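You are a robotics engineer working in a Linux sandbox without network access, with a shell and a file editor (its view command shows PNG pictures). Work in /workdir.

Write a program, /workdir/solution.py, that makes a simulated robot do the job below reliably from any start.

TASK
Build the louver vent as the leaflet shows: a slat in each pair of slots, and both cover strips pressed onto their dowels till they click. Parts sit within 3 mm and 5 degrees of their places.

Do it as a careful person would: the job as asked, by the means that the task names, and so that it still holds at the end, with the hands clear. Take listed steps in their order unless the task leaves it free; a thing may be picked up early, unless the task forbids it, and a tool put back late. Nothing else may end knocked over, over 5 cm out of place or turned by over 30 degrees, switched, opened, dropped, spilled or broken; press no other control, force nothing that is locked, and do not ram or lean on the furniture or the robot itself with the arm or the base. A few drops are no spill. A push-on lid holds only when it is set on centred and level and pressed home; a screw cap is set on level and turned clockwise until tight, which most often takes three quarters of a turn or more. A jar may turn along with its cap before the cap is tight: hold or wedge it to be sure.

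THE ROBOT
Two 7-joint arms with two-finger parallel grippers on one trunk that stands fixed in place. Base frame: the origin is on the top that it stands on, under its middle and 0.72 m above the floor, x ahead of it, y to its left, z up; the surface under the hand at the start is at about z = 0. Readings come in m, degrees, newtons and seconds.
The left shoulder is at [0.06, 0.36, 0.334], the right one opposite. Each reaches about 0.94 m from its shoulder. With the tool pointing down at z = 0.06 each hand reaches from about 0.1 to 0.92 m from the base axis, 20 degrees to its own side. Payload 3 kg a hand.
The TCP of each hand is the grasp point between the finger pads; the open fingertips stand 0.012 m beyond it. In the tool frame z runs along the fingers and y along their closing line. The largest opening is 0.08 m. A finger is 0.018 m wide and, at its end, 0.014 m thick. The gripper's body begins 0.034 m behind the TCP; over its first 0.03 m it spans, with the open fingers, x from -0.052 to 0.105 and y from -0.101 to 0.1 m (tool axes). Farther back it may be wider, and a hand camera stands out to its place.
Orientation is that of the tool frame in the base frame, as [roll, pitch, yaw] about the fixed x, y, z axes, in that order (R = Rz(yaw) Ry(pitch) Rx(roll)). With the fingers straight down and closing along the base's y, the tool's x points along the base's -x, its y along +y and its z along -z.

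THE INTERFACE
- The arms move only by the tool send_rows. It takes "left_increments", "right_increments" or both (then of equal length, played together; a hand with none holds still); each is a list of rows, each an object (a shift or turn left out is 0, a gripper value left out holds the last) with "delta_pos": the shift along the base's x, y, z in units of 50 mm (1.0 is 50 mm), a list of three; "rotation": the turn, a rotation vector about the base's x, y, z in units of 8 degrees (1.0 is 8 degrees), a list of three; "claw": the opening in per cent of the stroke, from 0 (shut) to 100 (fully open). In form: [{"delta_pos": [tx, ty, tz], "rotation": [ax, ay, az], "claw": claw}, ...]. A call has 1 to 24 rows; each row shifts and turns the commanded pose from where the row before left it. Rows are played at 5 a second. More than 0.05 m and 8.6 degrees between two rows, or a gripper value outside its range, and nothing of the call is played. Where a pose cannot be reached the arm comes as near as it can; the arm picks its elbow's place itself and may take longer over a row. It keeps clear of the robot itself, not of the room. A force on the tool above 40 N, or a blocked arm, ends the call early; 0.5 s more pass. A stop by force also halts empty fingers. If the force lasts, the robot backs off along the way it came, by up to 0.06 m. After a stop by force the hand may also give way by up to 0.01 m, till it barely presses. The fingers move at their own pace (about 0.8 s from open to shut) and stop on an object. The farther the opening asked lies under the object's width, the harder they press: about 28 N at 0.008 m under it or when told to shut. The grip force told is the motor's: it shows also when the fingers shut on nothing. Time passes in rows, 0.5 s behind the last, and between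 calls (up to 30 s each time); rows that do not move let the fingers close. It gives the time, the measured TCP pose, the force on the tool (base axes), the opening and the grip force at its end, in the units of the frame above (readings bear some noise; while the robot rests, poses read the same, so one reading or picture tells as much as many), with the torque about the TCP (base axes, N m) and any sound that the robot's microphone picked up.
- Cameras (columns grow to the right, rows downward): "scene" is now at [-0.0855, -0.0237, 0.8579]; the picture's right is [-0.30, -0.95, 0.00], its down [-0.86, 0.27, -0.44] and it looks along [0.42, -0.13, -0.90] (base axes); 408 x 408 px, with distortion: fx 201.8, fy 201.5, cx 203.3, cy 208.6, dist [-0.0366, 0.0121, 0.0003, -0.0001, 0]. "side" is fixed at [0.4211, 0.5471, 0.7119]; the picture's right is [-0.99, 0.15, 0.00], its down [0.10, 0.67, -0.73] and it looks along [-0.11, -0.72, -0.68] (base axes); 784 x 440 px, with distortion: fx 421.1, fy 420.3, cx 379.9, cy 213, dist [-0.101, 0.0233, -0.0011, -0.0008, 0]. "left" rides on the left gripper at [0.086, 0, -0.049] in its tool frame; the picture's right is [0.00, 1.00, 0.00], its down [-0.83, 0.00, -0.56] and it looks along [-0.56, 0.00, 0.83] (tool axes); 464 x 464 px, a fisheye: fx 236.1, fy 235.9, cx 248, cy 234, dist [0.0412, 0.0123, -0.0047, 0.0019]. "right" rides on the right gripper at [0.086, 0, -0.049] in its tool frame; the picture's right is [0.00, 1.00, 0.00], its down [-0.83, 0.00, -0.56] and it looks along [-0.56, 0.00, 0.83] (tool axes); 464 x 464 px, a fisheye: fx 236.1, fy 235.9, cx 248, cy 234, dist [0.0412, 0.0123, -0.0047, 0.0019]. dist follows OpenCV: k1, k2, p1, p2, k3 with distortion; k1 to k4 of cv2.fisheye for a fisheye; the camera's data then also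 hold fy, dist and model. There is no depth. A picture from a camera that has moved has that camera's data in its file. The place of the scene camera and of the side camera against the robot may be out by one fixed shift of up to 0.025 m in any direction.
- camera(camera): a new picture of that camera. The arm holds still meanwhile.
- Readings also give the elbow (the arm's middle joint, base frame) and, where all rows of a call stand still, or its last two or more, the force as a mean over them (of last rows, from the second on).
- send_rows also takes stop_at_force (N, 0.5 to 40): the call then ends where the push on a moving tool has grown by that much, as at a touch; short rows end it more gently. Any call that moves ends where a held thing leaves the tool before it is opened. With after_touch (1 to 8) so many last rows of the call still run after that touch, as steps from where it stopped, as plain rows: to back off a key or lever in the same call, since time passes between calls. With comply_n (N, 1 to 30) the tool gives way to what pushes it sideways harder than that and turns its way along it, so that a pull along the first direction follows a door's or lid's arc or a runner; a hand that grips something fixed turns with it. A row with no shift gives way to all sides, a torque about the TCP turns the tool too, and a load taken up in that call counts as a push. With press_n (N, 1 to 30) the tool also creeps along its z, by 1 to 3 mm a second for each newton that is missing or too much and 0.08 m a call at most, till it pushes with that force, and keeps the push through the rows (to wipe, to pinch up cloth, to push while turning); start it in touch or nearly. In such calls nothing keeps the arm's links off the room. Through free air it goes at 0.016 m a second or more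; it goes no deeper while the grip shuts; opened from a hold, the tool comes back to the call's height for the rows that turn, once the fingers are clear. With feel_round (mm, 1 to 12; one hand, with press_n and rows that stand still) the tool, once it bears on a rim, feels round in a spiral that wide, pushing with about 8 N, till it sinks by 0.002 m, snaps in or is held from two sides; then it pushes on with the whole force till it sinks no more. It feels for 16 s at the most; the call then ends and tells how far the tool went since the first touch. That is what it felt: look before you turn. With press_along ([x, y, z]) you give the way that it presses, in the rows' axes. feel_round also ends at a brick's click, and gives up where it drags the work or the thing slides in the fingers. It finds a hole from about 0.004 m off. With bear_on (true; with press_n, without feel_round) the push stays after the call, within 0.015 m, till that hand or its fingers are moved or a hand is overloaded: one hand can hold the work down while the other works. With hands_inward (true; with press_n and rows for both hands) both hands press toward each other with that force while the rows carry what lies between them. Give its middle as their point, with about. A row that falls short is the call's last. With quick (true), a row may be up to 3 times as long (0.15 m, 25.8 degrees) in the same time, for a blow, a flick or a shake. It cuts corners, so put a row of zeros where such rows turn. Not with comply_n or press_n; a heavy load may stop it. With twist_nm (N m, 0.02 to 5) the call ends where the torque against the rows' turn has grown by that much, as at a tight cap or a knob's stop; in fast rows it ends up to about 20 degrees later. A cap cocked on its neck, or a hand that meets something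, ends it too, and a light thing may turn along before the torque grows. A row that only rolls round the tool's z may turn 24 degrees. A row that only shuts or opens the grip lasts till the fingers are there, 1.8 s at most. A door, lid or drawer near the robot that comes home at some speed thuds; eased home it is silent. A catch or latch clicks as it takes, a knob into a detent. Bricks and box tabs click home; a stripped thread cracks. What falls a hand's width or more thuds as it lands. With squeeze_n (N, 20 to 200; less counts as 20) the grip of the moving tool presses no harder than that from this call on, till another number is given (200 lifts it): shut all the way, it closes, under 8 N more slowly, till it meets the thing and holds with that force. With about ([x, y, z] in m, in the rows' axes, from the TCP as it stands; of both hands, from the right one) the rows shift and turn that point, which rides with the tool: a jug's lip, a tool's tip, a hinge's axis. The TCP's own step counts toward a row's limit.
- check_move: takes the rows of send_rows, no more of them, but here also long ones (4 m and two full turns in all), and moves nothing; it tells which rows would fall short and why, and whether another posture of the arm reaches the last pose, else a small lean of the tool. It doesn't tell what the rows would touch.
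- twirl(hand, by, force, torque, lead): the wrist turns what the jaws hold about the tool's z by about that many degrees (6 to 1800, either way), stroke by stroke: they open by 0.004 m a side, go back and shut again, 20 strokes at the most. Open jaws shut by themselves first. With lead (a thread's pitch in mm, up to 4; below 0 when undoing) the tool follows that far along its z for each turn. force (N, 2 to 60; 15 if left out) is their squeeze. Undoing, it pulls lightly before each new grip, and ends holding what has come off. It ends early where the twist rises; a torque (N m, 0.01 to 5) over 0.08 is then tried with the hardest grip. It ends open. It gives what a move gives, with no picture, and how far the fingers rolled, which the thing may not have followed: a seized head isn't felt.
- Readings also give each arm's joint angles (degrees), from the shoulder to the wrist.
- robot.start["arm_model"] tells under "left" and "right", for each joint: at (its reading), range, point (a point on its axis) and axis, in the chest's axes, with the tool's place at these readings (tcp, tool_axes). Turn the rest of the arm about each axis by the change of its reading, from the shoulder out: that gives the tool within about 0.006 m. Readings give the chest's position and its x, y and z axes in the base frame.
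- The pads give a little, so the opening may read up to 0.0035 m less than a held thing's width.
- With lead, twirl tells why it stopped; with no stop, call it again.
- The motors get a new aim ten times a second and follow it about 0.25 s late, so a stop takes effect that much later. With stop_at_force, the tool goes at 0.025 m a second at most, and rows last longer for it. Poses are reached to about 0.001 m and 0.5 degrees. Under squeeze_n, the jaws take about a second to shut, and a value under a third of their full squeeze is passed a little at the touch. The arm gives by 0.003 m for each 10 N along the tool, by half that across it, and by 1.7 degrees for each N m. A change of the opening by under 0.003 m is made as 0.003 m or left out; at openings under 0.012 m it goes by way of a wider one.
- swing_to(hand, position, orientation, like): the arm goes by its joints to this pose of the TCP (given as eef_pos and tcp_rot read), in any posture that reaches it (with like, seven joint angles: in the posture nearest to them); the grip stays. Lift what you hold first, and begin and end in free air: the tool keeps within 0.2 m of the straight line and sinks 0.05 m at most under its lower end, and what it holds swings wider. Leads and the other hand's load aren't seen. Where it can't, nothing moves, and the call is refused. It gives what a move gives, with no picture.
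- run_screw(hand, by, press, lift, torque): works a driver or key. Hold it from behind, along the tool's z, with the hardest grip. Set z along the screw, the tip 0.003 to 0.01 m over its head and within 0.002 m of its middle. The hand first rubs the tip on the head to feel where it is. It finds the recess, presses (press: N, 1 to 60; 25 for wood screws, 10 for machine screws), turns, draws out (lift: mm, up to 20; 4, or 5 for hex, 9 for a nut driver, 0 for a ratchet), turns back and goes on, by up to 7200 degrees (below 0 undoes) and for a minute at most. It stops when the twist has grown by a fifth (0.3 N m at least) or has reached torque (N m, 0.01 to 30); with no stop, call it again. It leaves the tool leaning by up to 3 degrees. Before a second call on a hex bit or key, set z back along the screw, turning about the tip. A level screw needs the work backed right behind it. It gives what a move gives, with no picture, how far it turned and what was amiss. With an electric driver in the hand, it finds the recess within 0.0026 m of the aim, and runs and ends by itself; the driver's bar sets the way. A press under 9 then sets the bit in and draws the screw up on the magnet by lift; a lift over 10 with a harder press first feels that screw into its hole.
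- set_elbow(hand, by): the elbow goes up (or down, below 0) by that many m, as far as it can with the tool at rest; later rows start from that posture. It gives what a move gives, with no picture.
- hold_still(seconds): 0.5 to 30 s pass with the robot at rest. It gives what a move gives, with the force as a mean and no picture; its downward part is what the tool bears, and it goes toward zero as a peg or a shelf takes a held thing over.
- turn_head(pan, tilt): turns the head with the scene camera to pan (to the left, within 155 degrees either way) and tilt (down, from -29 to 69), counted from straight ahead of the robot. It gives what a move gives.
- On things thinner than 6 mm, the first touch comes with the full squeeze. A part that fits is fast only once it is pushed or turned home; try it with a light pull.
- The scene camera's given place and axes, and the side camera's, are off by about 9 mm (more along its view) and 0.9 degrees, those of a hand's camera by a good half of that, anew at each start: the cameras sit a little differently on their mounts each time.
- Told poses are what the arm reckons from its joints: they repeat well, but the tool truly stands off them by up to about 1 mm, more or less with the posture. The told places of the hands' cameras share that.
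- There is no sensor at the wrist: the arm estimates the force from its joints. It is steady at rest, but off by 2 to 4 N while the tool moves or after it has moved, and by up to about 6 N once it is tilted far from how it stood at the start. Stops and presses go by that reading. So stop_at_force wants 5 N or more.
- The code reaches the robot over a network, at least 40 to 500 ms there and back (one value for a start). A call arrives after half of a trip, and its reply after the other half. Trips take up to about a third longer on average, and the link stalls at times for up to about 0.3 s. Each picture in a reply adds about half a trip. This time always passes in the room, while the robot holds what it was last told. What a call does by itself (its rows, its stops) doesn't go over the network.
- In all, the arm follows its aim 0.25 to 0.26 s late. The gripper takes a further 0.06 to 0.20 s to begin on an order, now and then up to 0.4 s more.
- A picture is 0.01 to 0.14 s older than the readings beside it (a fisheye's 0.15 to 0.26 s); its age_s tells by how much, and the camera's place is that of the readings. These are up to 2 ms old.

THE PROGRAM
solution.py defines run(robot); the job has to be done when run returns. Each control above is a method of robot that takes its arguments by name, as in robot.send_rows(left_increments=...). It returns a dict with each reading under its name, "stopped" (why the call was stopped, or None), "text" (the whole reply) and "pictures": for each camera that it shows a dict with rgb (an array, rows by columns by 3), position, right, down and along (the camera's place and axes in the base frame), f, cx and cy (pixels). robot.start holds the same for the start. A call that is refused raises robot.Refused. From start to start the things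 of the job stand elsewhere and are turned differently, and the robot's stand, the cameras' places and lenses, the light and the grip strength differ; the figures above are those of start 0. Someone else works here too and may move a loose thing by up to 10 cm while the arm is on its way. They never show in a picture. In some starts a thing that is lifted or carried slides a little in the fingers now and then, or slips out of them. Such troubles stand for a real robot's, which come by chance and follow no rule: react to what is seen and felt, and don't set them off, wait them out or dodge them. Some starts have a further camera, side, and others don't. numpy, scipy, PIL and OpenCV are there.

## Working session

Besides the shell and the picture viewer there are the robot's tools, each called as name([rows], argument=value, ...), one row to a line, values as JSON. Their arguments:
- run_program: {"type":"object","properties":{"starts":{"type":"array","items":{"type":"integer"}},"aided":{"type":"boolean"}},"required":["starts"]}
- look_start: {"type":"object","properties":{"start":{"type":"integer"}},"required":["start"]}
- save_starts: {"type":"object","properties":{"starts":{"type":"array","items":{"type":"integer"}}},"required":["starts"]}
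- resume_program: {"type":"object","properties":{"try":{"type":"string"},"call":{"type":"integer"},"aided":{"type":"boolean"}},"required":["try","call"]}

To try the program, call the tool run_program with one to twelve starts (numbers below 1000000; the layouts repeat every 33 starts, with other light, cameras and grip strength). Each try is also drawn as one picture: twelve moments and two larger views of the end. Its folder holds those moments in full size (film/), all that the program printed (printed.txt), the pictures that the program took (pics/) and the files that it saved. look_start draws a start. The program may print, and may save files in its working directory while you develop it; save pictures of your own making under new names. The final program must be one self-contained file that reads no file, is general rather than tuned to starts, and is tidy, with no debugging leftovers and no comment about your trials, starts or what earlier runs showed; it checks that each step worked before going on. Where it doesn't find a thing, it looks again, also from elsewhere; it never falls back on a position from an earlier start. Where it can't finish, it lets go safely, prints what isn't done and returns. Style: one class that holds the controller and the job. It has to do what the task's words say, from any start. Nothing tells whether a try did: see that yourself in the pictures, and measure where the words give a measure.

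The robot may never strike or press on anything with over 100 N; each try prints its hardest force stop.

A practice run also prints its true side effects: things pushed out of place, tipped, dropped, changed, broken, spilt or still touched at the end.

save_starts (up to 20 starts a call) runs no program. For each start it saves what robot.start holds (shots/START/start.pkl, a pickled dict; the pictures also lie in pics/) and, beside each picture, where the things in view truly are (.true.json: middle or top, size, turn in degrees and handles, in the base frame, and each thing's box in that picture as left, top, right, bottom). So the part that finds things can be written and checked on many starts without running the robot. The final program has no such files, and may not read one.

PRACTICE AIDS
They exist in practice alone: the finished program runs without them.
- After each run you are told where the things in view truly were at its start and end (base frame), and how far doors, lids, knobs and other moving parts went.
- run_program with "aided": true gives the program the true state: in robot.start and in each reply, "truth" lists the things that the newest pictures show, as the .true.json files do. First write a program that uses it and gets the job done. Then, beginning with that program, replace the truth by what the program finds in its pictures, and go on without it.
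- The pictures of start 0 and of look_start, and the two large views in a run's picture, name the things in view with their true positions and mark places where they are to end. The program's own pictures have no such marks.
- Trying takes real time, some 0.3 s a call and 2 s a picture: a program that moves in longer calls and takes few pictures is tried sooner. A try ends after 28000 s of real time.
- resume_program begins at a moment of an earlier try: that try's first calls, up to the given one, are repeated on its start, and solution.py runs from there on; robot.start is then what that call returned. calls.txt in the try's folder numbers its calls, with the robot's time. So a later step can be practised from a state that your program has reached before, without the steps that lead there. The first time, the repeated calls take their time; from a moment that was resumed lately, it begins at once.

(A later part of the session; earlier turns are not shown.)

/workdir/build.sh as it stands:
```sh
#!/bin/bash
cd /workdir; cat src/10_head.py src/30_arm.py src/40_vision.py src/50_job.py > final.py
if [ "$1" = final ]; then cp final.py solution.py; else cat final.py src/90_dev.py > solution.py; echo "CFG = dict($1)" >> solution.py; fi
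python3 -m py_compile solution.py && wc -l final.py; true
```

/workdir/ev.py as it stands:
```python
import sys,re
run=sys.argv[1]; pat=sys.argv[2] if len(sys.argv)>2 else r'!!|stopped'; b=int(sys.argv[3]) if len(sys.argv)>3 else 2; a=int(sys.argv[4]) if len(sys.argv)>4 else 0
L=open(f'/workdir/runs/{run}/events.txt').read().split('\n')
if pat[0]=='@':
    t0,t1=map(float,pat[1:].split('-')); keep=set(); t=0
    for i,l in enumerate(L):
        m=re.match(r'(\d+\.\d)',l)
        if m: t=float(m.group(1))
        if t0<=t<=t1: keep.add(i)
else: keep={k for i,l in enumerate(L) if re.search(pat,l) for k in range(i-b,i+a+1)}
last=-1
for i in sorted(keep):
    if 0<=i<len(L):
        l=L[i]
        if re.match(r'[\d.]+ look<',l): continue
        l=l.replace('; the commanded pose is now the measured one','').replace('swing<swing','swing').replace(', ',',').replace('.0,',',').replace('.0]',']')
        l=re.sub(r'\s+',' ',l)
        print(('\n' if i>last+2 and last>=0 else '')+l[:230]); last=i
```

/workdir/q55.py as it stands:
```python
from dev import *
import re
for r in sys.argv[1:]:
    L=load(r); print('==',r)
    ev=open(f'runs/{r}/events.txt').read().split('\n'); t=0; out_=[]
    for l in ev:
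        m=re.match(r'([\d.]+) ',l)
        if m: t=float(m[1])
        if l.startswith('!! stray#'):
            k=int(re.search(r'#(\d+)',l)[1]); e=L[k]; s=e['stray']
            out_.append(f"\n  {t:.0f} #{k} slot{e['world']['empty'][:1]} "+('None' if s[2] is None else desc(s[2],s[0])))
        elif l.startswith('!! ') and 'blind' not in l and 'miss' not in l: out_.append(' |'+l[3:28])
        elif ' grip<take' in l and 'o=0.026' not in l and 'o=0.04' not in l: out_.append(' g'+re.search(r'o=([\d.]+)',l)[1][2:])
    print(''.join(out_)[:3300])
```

run_program(starts=[101,102,104,107,109,111,116,120])

```text
start 101: the program ran to its end; ended at 617 s after 462 calls; force stops 0; side effects: none; picture: runs/049_start101/film.png
truly, at the start (base frame, m): louver slat middle [0.571, 0.379, 0.031], turned -117.0 degrees; louver slat middle [0.552, 0.344, 0.031], turned -117.0 degrees; louver slat middle [0.534, 0.308, 0.031], turned -117.0 degrees; louver slat middle [0.516, 0.272, 0.031], turned -117.0 degrees; louver slat middle [0.418, -0.296, 0.031], turned -92.0 degrees; louver slat middle [0.417, -0.336, 0.031], turned -92.0 degrees; louver slat middle [0.415, -0.376, 0.031], turned -92.0 degrees; louver slat middle [0.413, -0.416, 0.031], turned -92.0 degrees; louver slat middle [0.412, -0.456, 0.031], turned -92.0 degrees; cover strip middle [0.176, 0.014, 0.006], turned 93.0 degrees; cover strip middle [0.274, -0.044, 0.006], turned -87.0 degrees; leaflet middle [0.719, 0.0, 0.133], turned -90.0 degrees; louver frame middle [0.445, -0.03, 0.023], turned -90.0 degrees; slat stand middle [0.543, 0.326, 0.012], turned -27.0 degrees; slat stand middle [0.415, -0.376, 0.012], turned -2.0 degrees; folding rule middle [0.73, -0.5, 0.017],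 turned -80.0 degrees
truly, at the end (base frame, m): louver slat middle [0.445, 0.027, 0.02], turned -90.0 degrees; louver slat middle [0.445, -0.001, 0.02], turned -90.0 degrees; louver slat middle [0.445, -0.057, 0.02], turned -90.0 degrees; louver slat middle [0.445, -0.085, 0.02], turned -90.0 degrees; louver slat middle [0.446, -0.141, 0.02], turned -90.0 degrees; louver slat middle [0.446, -0.113, 0.02], turned -90.0 degrees; louver slat middle [0.445, -0.029, 0.02], turned -90.0 degrees; louver slat middle [0.445, 0.055, 0.02], turned -90.0 degrees; louver slat middle [0.446, 0.083, 0.02], turned -90.0 degrees; cover strip middle [0.528, -0.029, 0.042], turned 90.0 degrees; cover strip middle [0.362, -0.03, 0.042], turned -90.0 degrees
empty [] covers 2 forced 0 243s insert_slat x

start 102: the program ran to its end; ended at 706 s after 526 calls; force stops 1, the hardest at 40 N; side effects: none; picture: runs/049_start102/film.png
truly, at the start (base frame, m): louver slat middle [0.384, 0.471, 0.031], turned -108.0 degrees; louver slat middle [0.372, 0.433, 0.031], turned -108.0 degrees; louver slat middle [0.36, 0.394, 0.031], turned -108.0 degrees; louver slat middle [0.348, 0.356, 0.031], turned -108.0 degrees; louver slat middle [0.459, -0.213, 0.031], turned -90.0 degrees; louver slat middle [0.458, -0.253, 0.031], turned -90.0 degrees; louver slat middle [0.458, -0.293, 0.031], turned -90.0 degrees; louver slat middle [0.458, -0.333, 0.031], turned -90.0 degrees; louver slat middle [0.458, -0.373, 0.031], turned -90.0 degrees; cover strip middle [0.141, 0.124, 0.006], turned -92.0 degrees; cover strip middle [0.264, 0.09, 0.006], turned -81.0 degrees; slat stand middle [0.458, -0.293, 0.012], turned 0.0 degrees; leaflet middle [0.696, 0.084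, 0.133], turned -89.0 degrees; slat stand middle [0.366, 0.414, 0.012], turned -18.0 degrees; spring clamp middle [0.751, 0.536, 0.012], turned -98.0 degrees; folding rule middle [0.73, -0.4, 0.017], turned -80.0 degrees
truly, at the end (base frame, m): louver slat middle [0.445, 0.127, 0.02], turned -90.0 degrees; louver slat middle [0.445, 0.155, 0.02], turned -90.0 degrees; louver slat middle [0.445, 0.183, 0.02], turned -90.0 degrees; louver slat middle [0.445, 0.043, 0.02], turned -90.0 degrees; louver slat middle [0.446, -0.041, 0.02], turned -90.0 degrees; louver slat middle [0.446, -0.013, 0.02], turned -90.0 degrees; louver slat middle [0.445, 0.015, 0.02], turned -90.0 degrees; louver slat middle [0.445, 0.071, 0.02], turned -90.0 degrees; louver slat middle [0.445, 0.099, 0.02], turned -90.0 degrees; cover strip middle [0.362, 0.07, 0.042], turned -90.0 degrees; cover strip middle [0.528, 0.071, 0.042], turned -90.0 degrees
empty [] covers 2 forced 0 87s insert_slat x; 367s insert_slat x; 646s HIT bear<press_strip<build_strips

start 104: the program ran to its end; ended at 725 s after 460 calls; force stops 0; side effects: none; picture: runs/049_start104/film.png
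truly, at the start (base frame, m): louver slat middle [0.502, 0.44, 0.031], turned -113.0 degrees; louver slat middle [0.487, 0.403, 0.031], turned -113.0 degrees; louver slat middle [0.471, 0.367, 0.031], turned -113.0 degrees; louver slat middle [0.456, 0.33, 0.031], turned -113.0 degrees; louver slat middle [0.423, -0.179, 0.031], turned -99.0 degrees; louver slat middle [0.417, -0.219, 0.031], turned -99.0 degrees; louver slat middle [0.411, -0.258, 0.031], turned -99.0 degrees; louver slat middle [0.405, -0.298, 0.031], turned -99.0 degrees; louver slat middle [0.399, -0.338, 0.031], turned -99.0 degrees; cover strip middle [0.133, 0.105, 0.006], turned -87.0 degrees; cover strip middle [0.236, -0.076, 0.006], turned -104.0 degrees; leaflet middle [0.706, -0.041, 0.133], turned -85.0 degrees; slat stand middle [0.411, -0.258, 0.012], turned -9.0 degrees; slat stand middle [0.479, 0.385, 0.012], turned -23.0 degrees; louver frame middle [0.445, 0.07, 0.023], turned -90.0 degrees; folding rule middle [0.73, -0.4, 0.017], turned -80.0 degrees
truly, at the end (base frame, m): louver slat middle [0.444, 0.183, 0.02], turned -90.0 degrees; louver slat middle [0.445, 0.127, 0.02], turned -90.0 degrees; louver slat middle [0.444, 0.155, 0.02], turned -90.0 degrees; louver slat middle [0.445, 0.099, 0.02], turned -90.0 degrees; louver slat middle [0.445, -0.041, 0.02], turned -90.0 degrees; louver slat middle [0.444, -0.013, 0.02], turned -90.0 degrees; louver slat middle [0.445, 0.015, 0.02], turned -90.0 degrees; louver slat middle [0.445, 0.043, 0.02], turned -90.0 degrees; louver slat middle [0.445, 0.071, 0.02], turned -90.0 degrees; cover strip middle [0.362, 0.071, 0.042], turned -90.0 degrees; cover strip middle [0.528, 0.071, 0.042], turned -90.0 degrees
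empty [] covers 2 forced 0 360s insert_slat x; 650s take x

start 107: the program ran to its end; ended at 669 s after 440 calls; force stops 0; side effects: none; picture: runs/049_start107/film.png
truly, at the start (base frame, m): louver slat middle [0.518, 0.323, 0.031], turned -127.0 degrees; louver slat middle [0.494, 0.291, 0.031], turned -127.0 degrees; louver slat middle [0.47, 0.259, 0.031], turned -127.0 degrees; louver slat middle [0.446, 0.227, 0.031], turned -127.0 degrees; louver slat middle [0.36, -0.351, 0.031], turned -111.0 degrees; louver slat middle [0.346, -0.388, 0.031], turned -111.0 degrees; louver slat middle [0.331, -0.425, 0.031], turned -111.0 degrees; louver slat middle [0.317, -0.462, 0.031], turned -111.0 degrees; louver slat middle [0.302, -0.5, 0.031], turned -111.0 degrees; cover strip middle [0.148, -0.006, 0.006], turned -107.0 degrees; cover strip middle [0.261, -0.099, 0.006], turned -89.0 degrees; leaflet middle [0.697, -0.085, 0.133], turned -87.0 degrees; louver frame middle [0.445, -0.08, 0.023], turned -90.0 degrees; slat stand middle [0.331, -0.425, 0.012], turned -21.0 degrees; slat stand middle [0.482, 0.275, 0.012], turned -37.0 degrees; folding rule middle [0.73, -0.55, 0.017], turned -80.0 degrees
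truly, at the end (base frame, m): louver slat middle [0.445, -0.051, 0.02], turned -90.0 degrees; louver slat middle [0.446, -0.135, 0.02], turned -90.0 degrees; louver slat middle [0.445, -0.079, 0.02], turned -90.0 degrees; louver slat middle [0.445, -0.107, 0.02], turned -90.0 degrees; louver slat middle [0.445, -0.191, 0.02], turned -90.0 degrees; louver slat middle [0.445, -0.163, 0.02], turned -90.0 degrees; louver slat middle [0.445, -0.023, 0.02], turned -90.0 degrees; louver slat middle [0.446, 0.005, 0.02], turned -90.0 degrees; louver slat middle [0.445, 0.033, 0.02], turned -90.0 degrees; cover strip middle [0.362, -0.079, 0.042], turned -90.0 degrees; cover strip middle [0.528, -0.079, 0.042], turned -90.0 degrees
empty [] covers 2 forced 0 258s insert_slat x

start 109: the program ran to its end; ended at 473 s after 365 calls; force stops 0; side effects: none; picture: runs/049_start109/film.png
truly, at the start (base frame, m): louver slat middle [0.445, 0.251, 0.031], turned -74.0 degrees; louver slat middle [0.456, 0.213, 0.031], turned -74.0 degrees; louver slat middle [0.467, 0.174, 0.031], turned -74.0 degrees; louver slat middle [0.478, 0.136, 0.031], turned -74.0 degrees; louver slat middle [0.506, -0.435, 0.031], turned -115.0 degrees; louver slat middle [0.489, -0.471, 0.031], turned -115.0 degrees; louver slat middle [0.472, -0.507, 0.031], turned -115.0 degrees; louver slat middle [0.455, -0.544, 0.031], turned -115.0 degrees; louver slat middle [0.438, -0.58, 0.031], turned -115.0 degrees; cover strip middle [0.112, -0.136, 0.006], turned -77.0 degrees; cover strip middle [0.223, -0.091, 0.006], turned -86.0 degrees; leaflet middle [0.651, -0.129, 0.133], turned -94.0 degrees; slat stand middle [0.472, -0.507, 0.012], turned -25.0 degrees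; louver frame middle [0.395, -0.13, 0.023], turned -90.0 degrees; slat stand middle [0.462, 0.194, 0.012], turned 16.0 degrees; folding rule middle [0.68, -0.6, 0.017], turned -80.0 degrees
truly, at the end (base frame, m): louver slat middle [0.395, -0.073, 0.02], turned -90.0 degrees; louver slat middle [0.395, -0.101, 0.02], turned -90.0 degrees; louver slat middle [0.396, -0.129, 0.02], turned -90.0 degrees; louver slat middle [0.395, -0.157, 0.02], turned -90.0 degrees; louver slat middle [0.395, -0.241, 0.02], turned -90.0 degrees; louver slat middle [0.395, -0.213, 0.02], turned -90.0 degrees; louver slat middle [0.395, -0.185, 0.02], turned -90.0 degrees; louver slat middle [0.396, -0.045, 0.02], turned -90.0 degrees; louver slat middle [0.395, -0.017, 0.02], turned -90.0 degrees; cover strip middle [0.312, -0.129, 0.042], turned -90.0 degrees; cover strip middle [0.478, -0.13, 0.042], turned -90.0 degrees
empty [] covers 2 forced 0

start 111: the program ran to its end; ended at 761 s after 530 calls; force stops 0; side effects: none; picture: runs/049_start111/film.png
truly, at the start (base frame, m): louver slat middle [0.477, 0.421, 0.031], turned -57.0 degrees; louver slat middle [0.498, 0.387, 0.031], turned -57.0 degrees; louver slat middle [0.52, 0.353, 0.031], turned -57.0 degrees; louver slat middle [0.541, 0.32, 0.031], turned -57.0 degrees; louver slat middle [0.41, -0.261, 0.031], turned -57.0 degrees; louver slat middle [0.432, -0.294, 0.031], turned -57.0 degrees; louver slat middle [0.454, -0.328, 0.031], turned -57.0 degrees; louver slat middle [0.476, -0.361, 0.031], turned -57.0 degrees; louver slat middle [0.498, -0.394, 0.031], turned -57.0 degrees; cover strip middle [0.127, 0.045, 0.006], turned 72.0 degrees; cover strip middle [0.225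, -0.001, 0.006], turned -90.0 degrees; leaflet middle [0.668, -0.014, 0.133], turned -89.0 degrees; slat stand middle [0.454, -0.328, 0.012], turned 33.0 degrees; folding rule middle [0.68, -0.45, 0.017], turned -80.0 degrees; slat stand middle [0.509, 0.37, 0.012], turned 33.0 degrees; louver frame middle [0.395, 0.02, 0.023], turned -90.0 degrees
truly, at the end (base frame, m): louver slat middle [0.396, 0.133, 0.02], turned -90.0 degrees; louver slat middle [0.396, 0.105, 0.02], turned -90.0 degrees; louver slat middle [0.396, 0.077, 0.02], turned -90.0 degrees; louver slat middle [0.395, 0.049, 0.02], turned -90.0 degrees; louver slat middle [0.396, -0.091, 0.02], turned -90.0 degrees; louver slat middle [0.395, -0.063, 0.02], turned -90.0 degrees; louver slat middle [0.395, -0.035, 0.02], turned -90.0 degrees; louver slat middle [0.396, 0.021, 0.02], turned -90.0 degrees; louver slat middle [0.395, -0.007, 0.02], turned -90.0 degrees; cover strip middle [0.312, 0.02, 0.042], turned 90.0 degrees; cover strip middle [0.478, 0.02, 0.042], turned -90.0 degrees
empty [] covers 2 forced 0 214s insert_slat x; 445s insert_slat x

start 116: the program ran to its end; ended at 693 s after 513 calls; force stops 0; side effects: none; picture: runs/049_start116/film.png
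truly, at the start (base frame, m): louver slat middle [0.33, 0.398, 0.031], turned -80.0 degrees; louver slat middle [0.337, 0.359, 0.031], turned -80.0 degrees; louver slat middle [0.344, 0.319, 0.031], turned -80.0 degrees; louver slat middle [0.35, 0.28, 0.031], turned -80.0 degrees; louver slat middle [0.457, -0.328, 0.031], turned -90.0 degrees; louver slat middle [0.457, -0.368, 0.031], turned -90.0 degrees; louver slat middle [0.457, -0.408, 0.031], turned -90.0 degrees; louver slat middle [0.458, -0.448, 0.031], turned -90.0 degrees; louver slat middle [0.458, -0.488, 0.031], turned -90.0 degrees; cover strip middle [0.193, 0.165, 0.006], turned -89.0 degrees; cover strip middle [0.225, -0.179, 0.006], turned -89.0 degrees; leaflet middle [0.703, -0.111, 0.133], turned -94.0 degrees; slat stand middle [0.457, -0.408, 0.012], turned 0.0 degrees; louver frame middle [0.445, -0.03, 0.023], turned -90.0 degrees; folding rule middle [0.73, -0.5, 0.017], turned -80.0 degrees; spring clamp middle [0.751, 0.436, 0.012], turned -98.0 degrees
truly, at the end (base frame, m): louver slat middle [0.446, 0.083, 0.02], turned -90.0 degrees; louver slat middle [0.445, -0.001, 0.02], turned -90.0 degrees; louver slat middle [0.445, -0.029, 0.02], turned -90.0 degrees; louver slat middle [0.445, -0.057, 0.02], turned -90.0 degrees; louver slat middle [0.445, -0.141, 0.02], turned -90.0 degrees; louver slat middle [0.445, -0.113, 0.02], turned -90.0 degrees; louver slat middle [0.445, -0.085, 0.02], turned -90.0 degrees; louver slat middle [0.446, 0.027, 0.02], turned -90.0 degrees; louver slat middle [0.445, 0.055, 0.02], turned -90.0 degrees; cover strip middle [0.528, -0.029, 0.042], turned -90.0 degrees; cover strip middle [0.362, -0.029, 0.042], turned -90.0 degrees
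empty [] covers 2 forced 0 240s insert_slat x; 440s insert_slat x

start 120: the program ran to its end; ended at 480 s after 377 calls; force stops 0; side effects: none; picture: runs/049_start120/film.png
truly, at the start (base frame, m): louver slat middle [0.434, 0.395, 0.031], turned -74.0 degrees; louver slat middle [0.445, 0.357, 0.031], turned -74.0 degrees; louver slat middle [0.456, 0.318, 0.031], turned -74.0 degrees; louver slat middle [0.467, 0.28, 0.031], turned -74.0 degrees; louver slat middle [0.416, -0.32, 0.031], turned -77.0 degrees; louver slat middle [0.425, -0.359, 0.031], turned -77.0 degrees; louver slat middle [0.433, -0.398, 0.031], turned -77.0 degrees; louver slat middle [0.442, -0.437, 0.031], turned -77.0 degrees; louver slat middle [0.45, -0.476, 0.031], turned -77.0 degrees; cover strip middle [0.137, 0.027, 0.006], turned -103.0 degrees; cover strip middle [0.28, -0.056, 0.006], turned -93.0 degrees; leaflet middle [0.704, -0.002, 0.133], turned -91.0 degrees; slat stand middle [0.433, -0.398, 0.012], turned 13.0 degrees; louver frame middle [0.445, -0.03, 0.023], turned -90.0 degrees; slat stand middle [0.45, 0.338, 0.012], turned 16.0 degrees; folding rule middle [0.73, -0.5, 0.017], turned -80.0 degrees
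truly, at the end (base frame, m): louver slat middle [0.445, 0.083, 0.02], turned -90.0 degrees; louver slat middle [0.445, 0.055, 0.02], turned -90.0 degrees; louver slat middle [0.445, -0.057, 0.02], turned -90.0 degrees; louver slat middle [0.445, -0.113, 0.02], turned -90.0 degrees; louver slat middle [0.445, -0.141, 0.02], turned -90.0 degrees; louver slat middle [0.445, -0.085, 0.02], turned -90.0 degrees; louver slat middle [0.445, -0.029, 0.02], turned -90.0 degrees; louver slat middle [0.445, 0.027, 0.02], turned -90.0 degrees; louver slat middle [0.445, -0.001, 0.02], turned -90.0 degrees; cover strip middle [0.528, -0.029, 0.042], turned -90.0 degrees; cover strip middle [0.362, -0.029, 0.042], turned -90.0 degrees
empty [] covers 2 forced 0
```

```bash
cd /workdir; python3 q57.py 049 | sed 's/^049_//'; python3 ev.py 049_start102 @632-650 | cut -c1-250; grep -h "HIT" runs/04[0-9]*/events.txt | sort | uniq -c
```

```text
80
mean [-1.1  0.1 -1.7] sd [3.2 1.4 2.1]
yz [ 9 30 17  8 10  2  1  2  1  0]
load [ 1  3 12 17 19  9  7  4  1  5  2]
start101 124.8 l F [-2.  -0.8 -3.8] d [-1.2 -0.6 16.5] q6 74 off 0 load 4.2 
start101 238.8 l F [-5.1  1.1 -4.8] d [-1.   0.4 14.9] q6 72 off -2.4 load 7.3 ABORT 
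start101 385.5 l F [-1.9  1.2 -2.6] d [-1.  -0.4 16.8] q6 64 off 0 load 3.0 
start102 82.6 l F [ 0.8 -0.5 -5.5] d [ 0.3 -0.2 15.6] q6 66 off 0 load 6.4 ABORT 
start102 543.1 l F [0.  1.3 0.6] d [-1.5 -0.5 16.9] q6 57 off 0 load -0.2 PUSH 
start104 355.2 l F [-8.6  2.9 -7.9] d [-1.6  0.1 15.3] q6 54 off -2.4 load 8.2 ABORT 
start104 559.5 l F [-3.7 -1.7 -3.7] d [-2.1 -0.4 16.8] q6 50 off -1.9 load 3.6 
start107 253.1 l F [-1.8 -0.4 -4.8] d [-2.   0.5 15.9] q6 76 off -2.1 load 5.6 ABORT 
start107 538.3 r F [ 0.   1.1 -2. ] d [-5.8  0.3 14.3] q6 34 off 0 load 3.1 
start109 114.4 r F [-8.   0.1 -1.1] d [-2.4 -0.  16.4] q6 28 off -2.4 load 3.0 
start109 364.1 r F [ 0.9  1.4 -1.6] d [-0.  -0.8 16.5] q6 15 off 1.2 load 3.0 
start111 132.0 l F [ 2.3 -3.4 -2.5] d [ 0.9 -0.2 16.1] q6 67 off -1.7 load 4.1 
start111 208.7 l F [-7.3  1.  -4. ] d [-3.   0.6 15.4] q6 66 off -2.0 load 6.2 ABORT 
start111 440.4 l F [-8.3 -1.1 -7. ] d [-2.1 -0.2 15.6] q6 60 off 2.3 load 7.1 ABORT 
start111 595.0 l F [ 4.2 -0.2 -3.1] d [ 0.8 -0.5 16.9] q6 57 off 1.6 load 3.1 PUSH 
start116 199.3 r F [-2.1 -0.9 -3. ] d [-1.7 -0.5 16. ] q6 -1 off -2.1 load 4.4 
start116 235.4 r F [-5.1  0.8 -6.2] d [-2.1  0.4 16.1] q6 -2 off -2.5 load 6.0 ABORT 
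start116 365.6 r F [-1.1 -1.8 -3.6] d [-1.4 -0.3 17.1] q6 -3 off -1.0 load 3.1 
start116 435.6 r F [-4.9  0.5 -7.9] d [-2.6  0.2 14.2] q6 6 off -2.5 load 10.0 ABORT 
start116 580.2 r F [ 3.2 -1.  -5.6] d [ 1.   0.  17.2] q6 -2 off 2.2 load 4.0 
632.1 grip<set_strip<build_strips r [528.9,20.1,51.7] [179.9,4.8,-90] F=[-0.8,-1.8,-0.6] o=0.0343 q=[40,34,-1,116,10,27,-60] 
633.0 move<lift_off<set_strip r [528,19.5,79.9] [179.9,4.7,-90] F=[-0.5,-1.4,-1.3] o=0.0343 q=[40,30,-1,118,9,29,-59] 
634.2 grip<press_strip<build_strips r [528.3,19.7,80] [179.9,4.8,-90] F=[-0.3,-1.3,-0.8] o=0.0 q=[40,31,-1,117,9,29,-59] 
635.4 move<press_strip<build_strips r [529.5,71.5,76.7] [180,0,-90.1] F=[-0.8,-3.9,1] o=0.0 q=[46,36,-4,107,4,37,-50] 
637.6 move<press_strip<build_strips r [529.3,71.9,61.6] [180,0.1,-90.1] F=[-1.7,-2.5,1.6] o=0.0 q=[46,38,-4,106,4,36,-50] ["stopped in row 8 (right hand): the force on the tool changed by as much as was asked; the commanded pose n
640.0 bear<press_strip<build_strips r [529.3,72,61.4] [-179.9,0.2,-90.1] F=[-4.7,-4.7,17] o=0.0 q=[46,38,-4,107,4,35,-50] 
642.4 bear<press_strip<build_strips r [529.3,72,61.3] [-179.8,0.2,-90.1] F=[-4.7,-4.1,23.7] o=0.0 q=[46,38,-4,107,4,35,-50] 
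644.9 bear<press_strip<build_strips r [529.2,71.7,60.3] [-179.8,0.2,-90.1] F=[-2.8,-2.9,29.8] o=0.0 q=[46,38,-4,107,4,35,-50] ['heard: snap']
645.9 bear<press_strip<build_strips r [528.6,71.5,60.5] [-179.9,0,-90.1] F=[-1.9,-1.6,1.6] o=0.0 q=[46,38,-3,107,4,35,-50] ['stopped in row 3 (right hand): the force on the tool passed its limit at 40 N (the readings are from afte
!! HIT bear<press_strip<build_strips
646.9 move<lift_off<press_strip r [529.6,71.1,90.2] [-179.9,0.1,-90.1] F=[-0.6,-2.3,0.4] o=0.0 q=[46,34,-4,107,3,38,-49] 
648.1 grip<fetch<fetch_or_drag r [529.6,71.1,90.3] [-179.9,0.1,-90.1] F=[-1,-2.5,0.3] o=0.034 q=[46,34,-4,107,3,38,-49] 
649.8 move<withdraw<travel r [444.1,71.3,125.1] [-179.7,0.1,-90.1] F=[1,-1.3,-1.7] o=0.034 q=[50,22,-2,122,1,36,-42] 
      2 !! HIT bear<drag<fetch_or_drag
      2 !! HIT bear<press_strip<build_strips
      1 !! HIT bear<set_strip<build_strips
      2 !! HIT grip<take<fetch
      1 !! HIT move<lay_down<recover_slat
      1 !! HIT move<present<insert_slat
      4 !! HIT move<slat_is_home<build_slats
```

```bash
cd /workdir && python3 ev.py 049_start102 @74-90 | cut -c1-180; python3 ev.py 049_start101 @116-128 | cut -c1-180; python3 q55.py 049_start102 049_start104| cut -c1-250
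```

```text
74.5 move<sweep<<genexpr> l [444.6,-138.5,105.3] [150.1,-0.1,-180] F=[0.2,-0.8,-1.5] o=0.0053 q=[62,46,-6,83,-12,77,62] 
75.7 move<sweep<<genexpr> l [444.9,-72.3,104.8] [150.2,-0.1,-180] F=[-1.2,-3.1,-1.2] o=0.0053 q=[60,36,-7,100,-14,69,61] 
76.5 move<bring<insert_slat l [444.8,-72.3,86.1] [150.2,-0.1,-180] F=[-0.7,-0.7,-0.3] o=0.0053 q=[60,38,-7,99,-14,68,61] 
77.4 look#13 present left
 fit n=112 met=0.87 [0.1 0.4 0.5] [-0. -0.1 0. ]
 fit n=112 met=0.87 [0. 0. 0.1] [-0. -0. -0.]
 fit n=390 met=0.84 [-0.2 -0.2 -0.3] [ 0. -0. -0.]
78.9 move<settle<enter_slots l [445.1,-80.3,75.9] [149.3,-3.6,-177.8] F=[0.2,0.4,0.7] o=0.005 q=[58,42,-6,94,-11,72,60] 
80.1 move<settle<enter_slots l [445.3,-81.3,75.6] [148.8,-3.7,-177.8] F=[0.4,-0.4,-0.7] o=0.005 q=[58,43,-6,93,-11,73,60] 
81.3 move<settle<enter_slots l [445.3,-80.9,75.9] [148.8,-3.6,-177.8] F=[-0.6,-1.1,-1.3] o=0.005 q=[58,42,-6,93,-11,72,60] 
82.6 move<settle<enter_slots l [445.2,-81.1,76.1] [148.8,-3.1,-178.3] F=[1,-0.5,-0.2] o=0.005 q=[59,42,-6,94,-12,72,60] 
 load -1.23
86.0 move<enter_slots<insert_slat l [445,-73.3,62.6] [149.3,0.3,179.8] F=[0.2,-3.7,4.3] o=0.0053 q=[60,42,-7,98,-15,66,62] 
 load -7.66
87.2 move<enter_slots<insert_slat l [443.6,-82.8,80.8] [149.2,0.3,179.8] F=[-0.1,0,-1.5] o=0.005 q=[60,40,-7,96,-14,69,62] 
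!! insert_slat x
88.3 move<withdraw<bring l [443.7,-83.5,105.1] [149.2,0.3,179.8] F=[-0.8,-1.5,-1.8] o=0.005 q=[60,38,-7,97,-14,71,62] 
89.9 move<sweep<<genexpr> l [458.3,-213,105.5] [179.9,-0.1,179.8] F=[-0.5,-0.8,-1.3] o=0.005 q=[55,42,0,91,0,47,55] 
117.5 move<draw_out<take l [416.3,-335.7,67.1] [-180,0.3,-2.1] F=[0.8,0.4,-0.4] o=0.0055 q=[61,65,4,56,-4,60,-118] 
118.7 move<withdraw<bring l [416.9,-336.5,105] [-180,0.2,-2.1] F=[0,0.2,-0.1] o=0.0055 q=[62,61,2,56,-2,63,-119] 
120.6 move<sweep<<genexpr> l [447.3,-143.8,105.7] [-150.2,0.2,0.3] F=[1.3,-0.1,0] o=0.0055 q=[62,47,-6,81,-12,78,-118] 
121.4 move<bring<insert_slat l [447.1,-144.4,85.8] [-150.2,0.2,0.2] F=[0.5,0.5,-0.3] o=0.0055 q=[61,49,-6,81,-12,77,-118] 
122.2 look#16 present left
 fit n=112 met=0.93 [-0.1 -0.4 -1.1] [ 0.1 0. -0.2]
 fit n=112 met=0.93 [ 0. -0. -0.] [ 0. -0. 0.]
 fit n=390 met=0.95 [-0.6 -0.3 0.2] [ 0.2 -0. -0.1]
123.6 move<settle<enter_slots l [444.9,-151.3,75.5] [-150.2,-3.3,-1.9] F=[0.6,0.8,-0.4] o=0.0055 q=[63,49,-6,82,-14,74,-116] 
124.8 move<settle<enter_slots l [445.1,-150.7,74.7] [-149.9,-3.6,-2.2] F=[0.6,0,-0.2] o=0.0055 q=[63,49,-6,82,-15,73,-116] 
 load 0.67
== 049_start102
 g0053 |insert_slat x
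  122 #17 slot[0] [458.5,-214.4,32.6] yaw-0.3 pitch0.4 roll-82.2 g0053 g0053 g0053 g0053 g0053 g0053 |insert_slat x
  403 #42 slot[5] [459.4,-373.6,32.2] yaw0.5 pitch-1.5 roll-81.4 g0053 g0053 g0053 g0053 g0251 |HIT bear<press_strip<buil g0251
== 049_start104
 g0052 g0052 g0052 g0052 g0052 g0052 g0052 |insert_slat x
  400 #35 slot[6] [470.4,368.5,33.1] yaw-23.7 pitch0.9 roll-85.1 g0052 g0052 g0052 g0252 g0 g0341 |take x g0252
```

```bash
cd /workdir && ./build.sh 'limit=2400' && grep -n "^CFG" solution.py
```

```text
1478 final.py
1602:CFG = dict(limit=2400)
```

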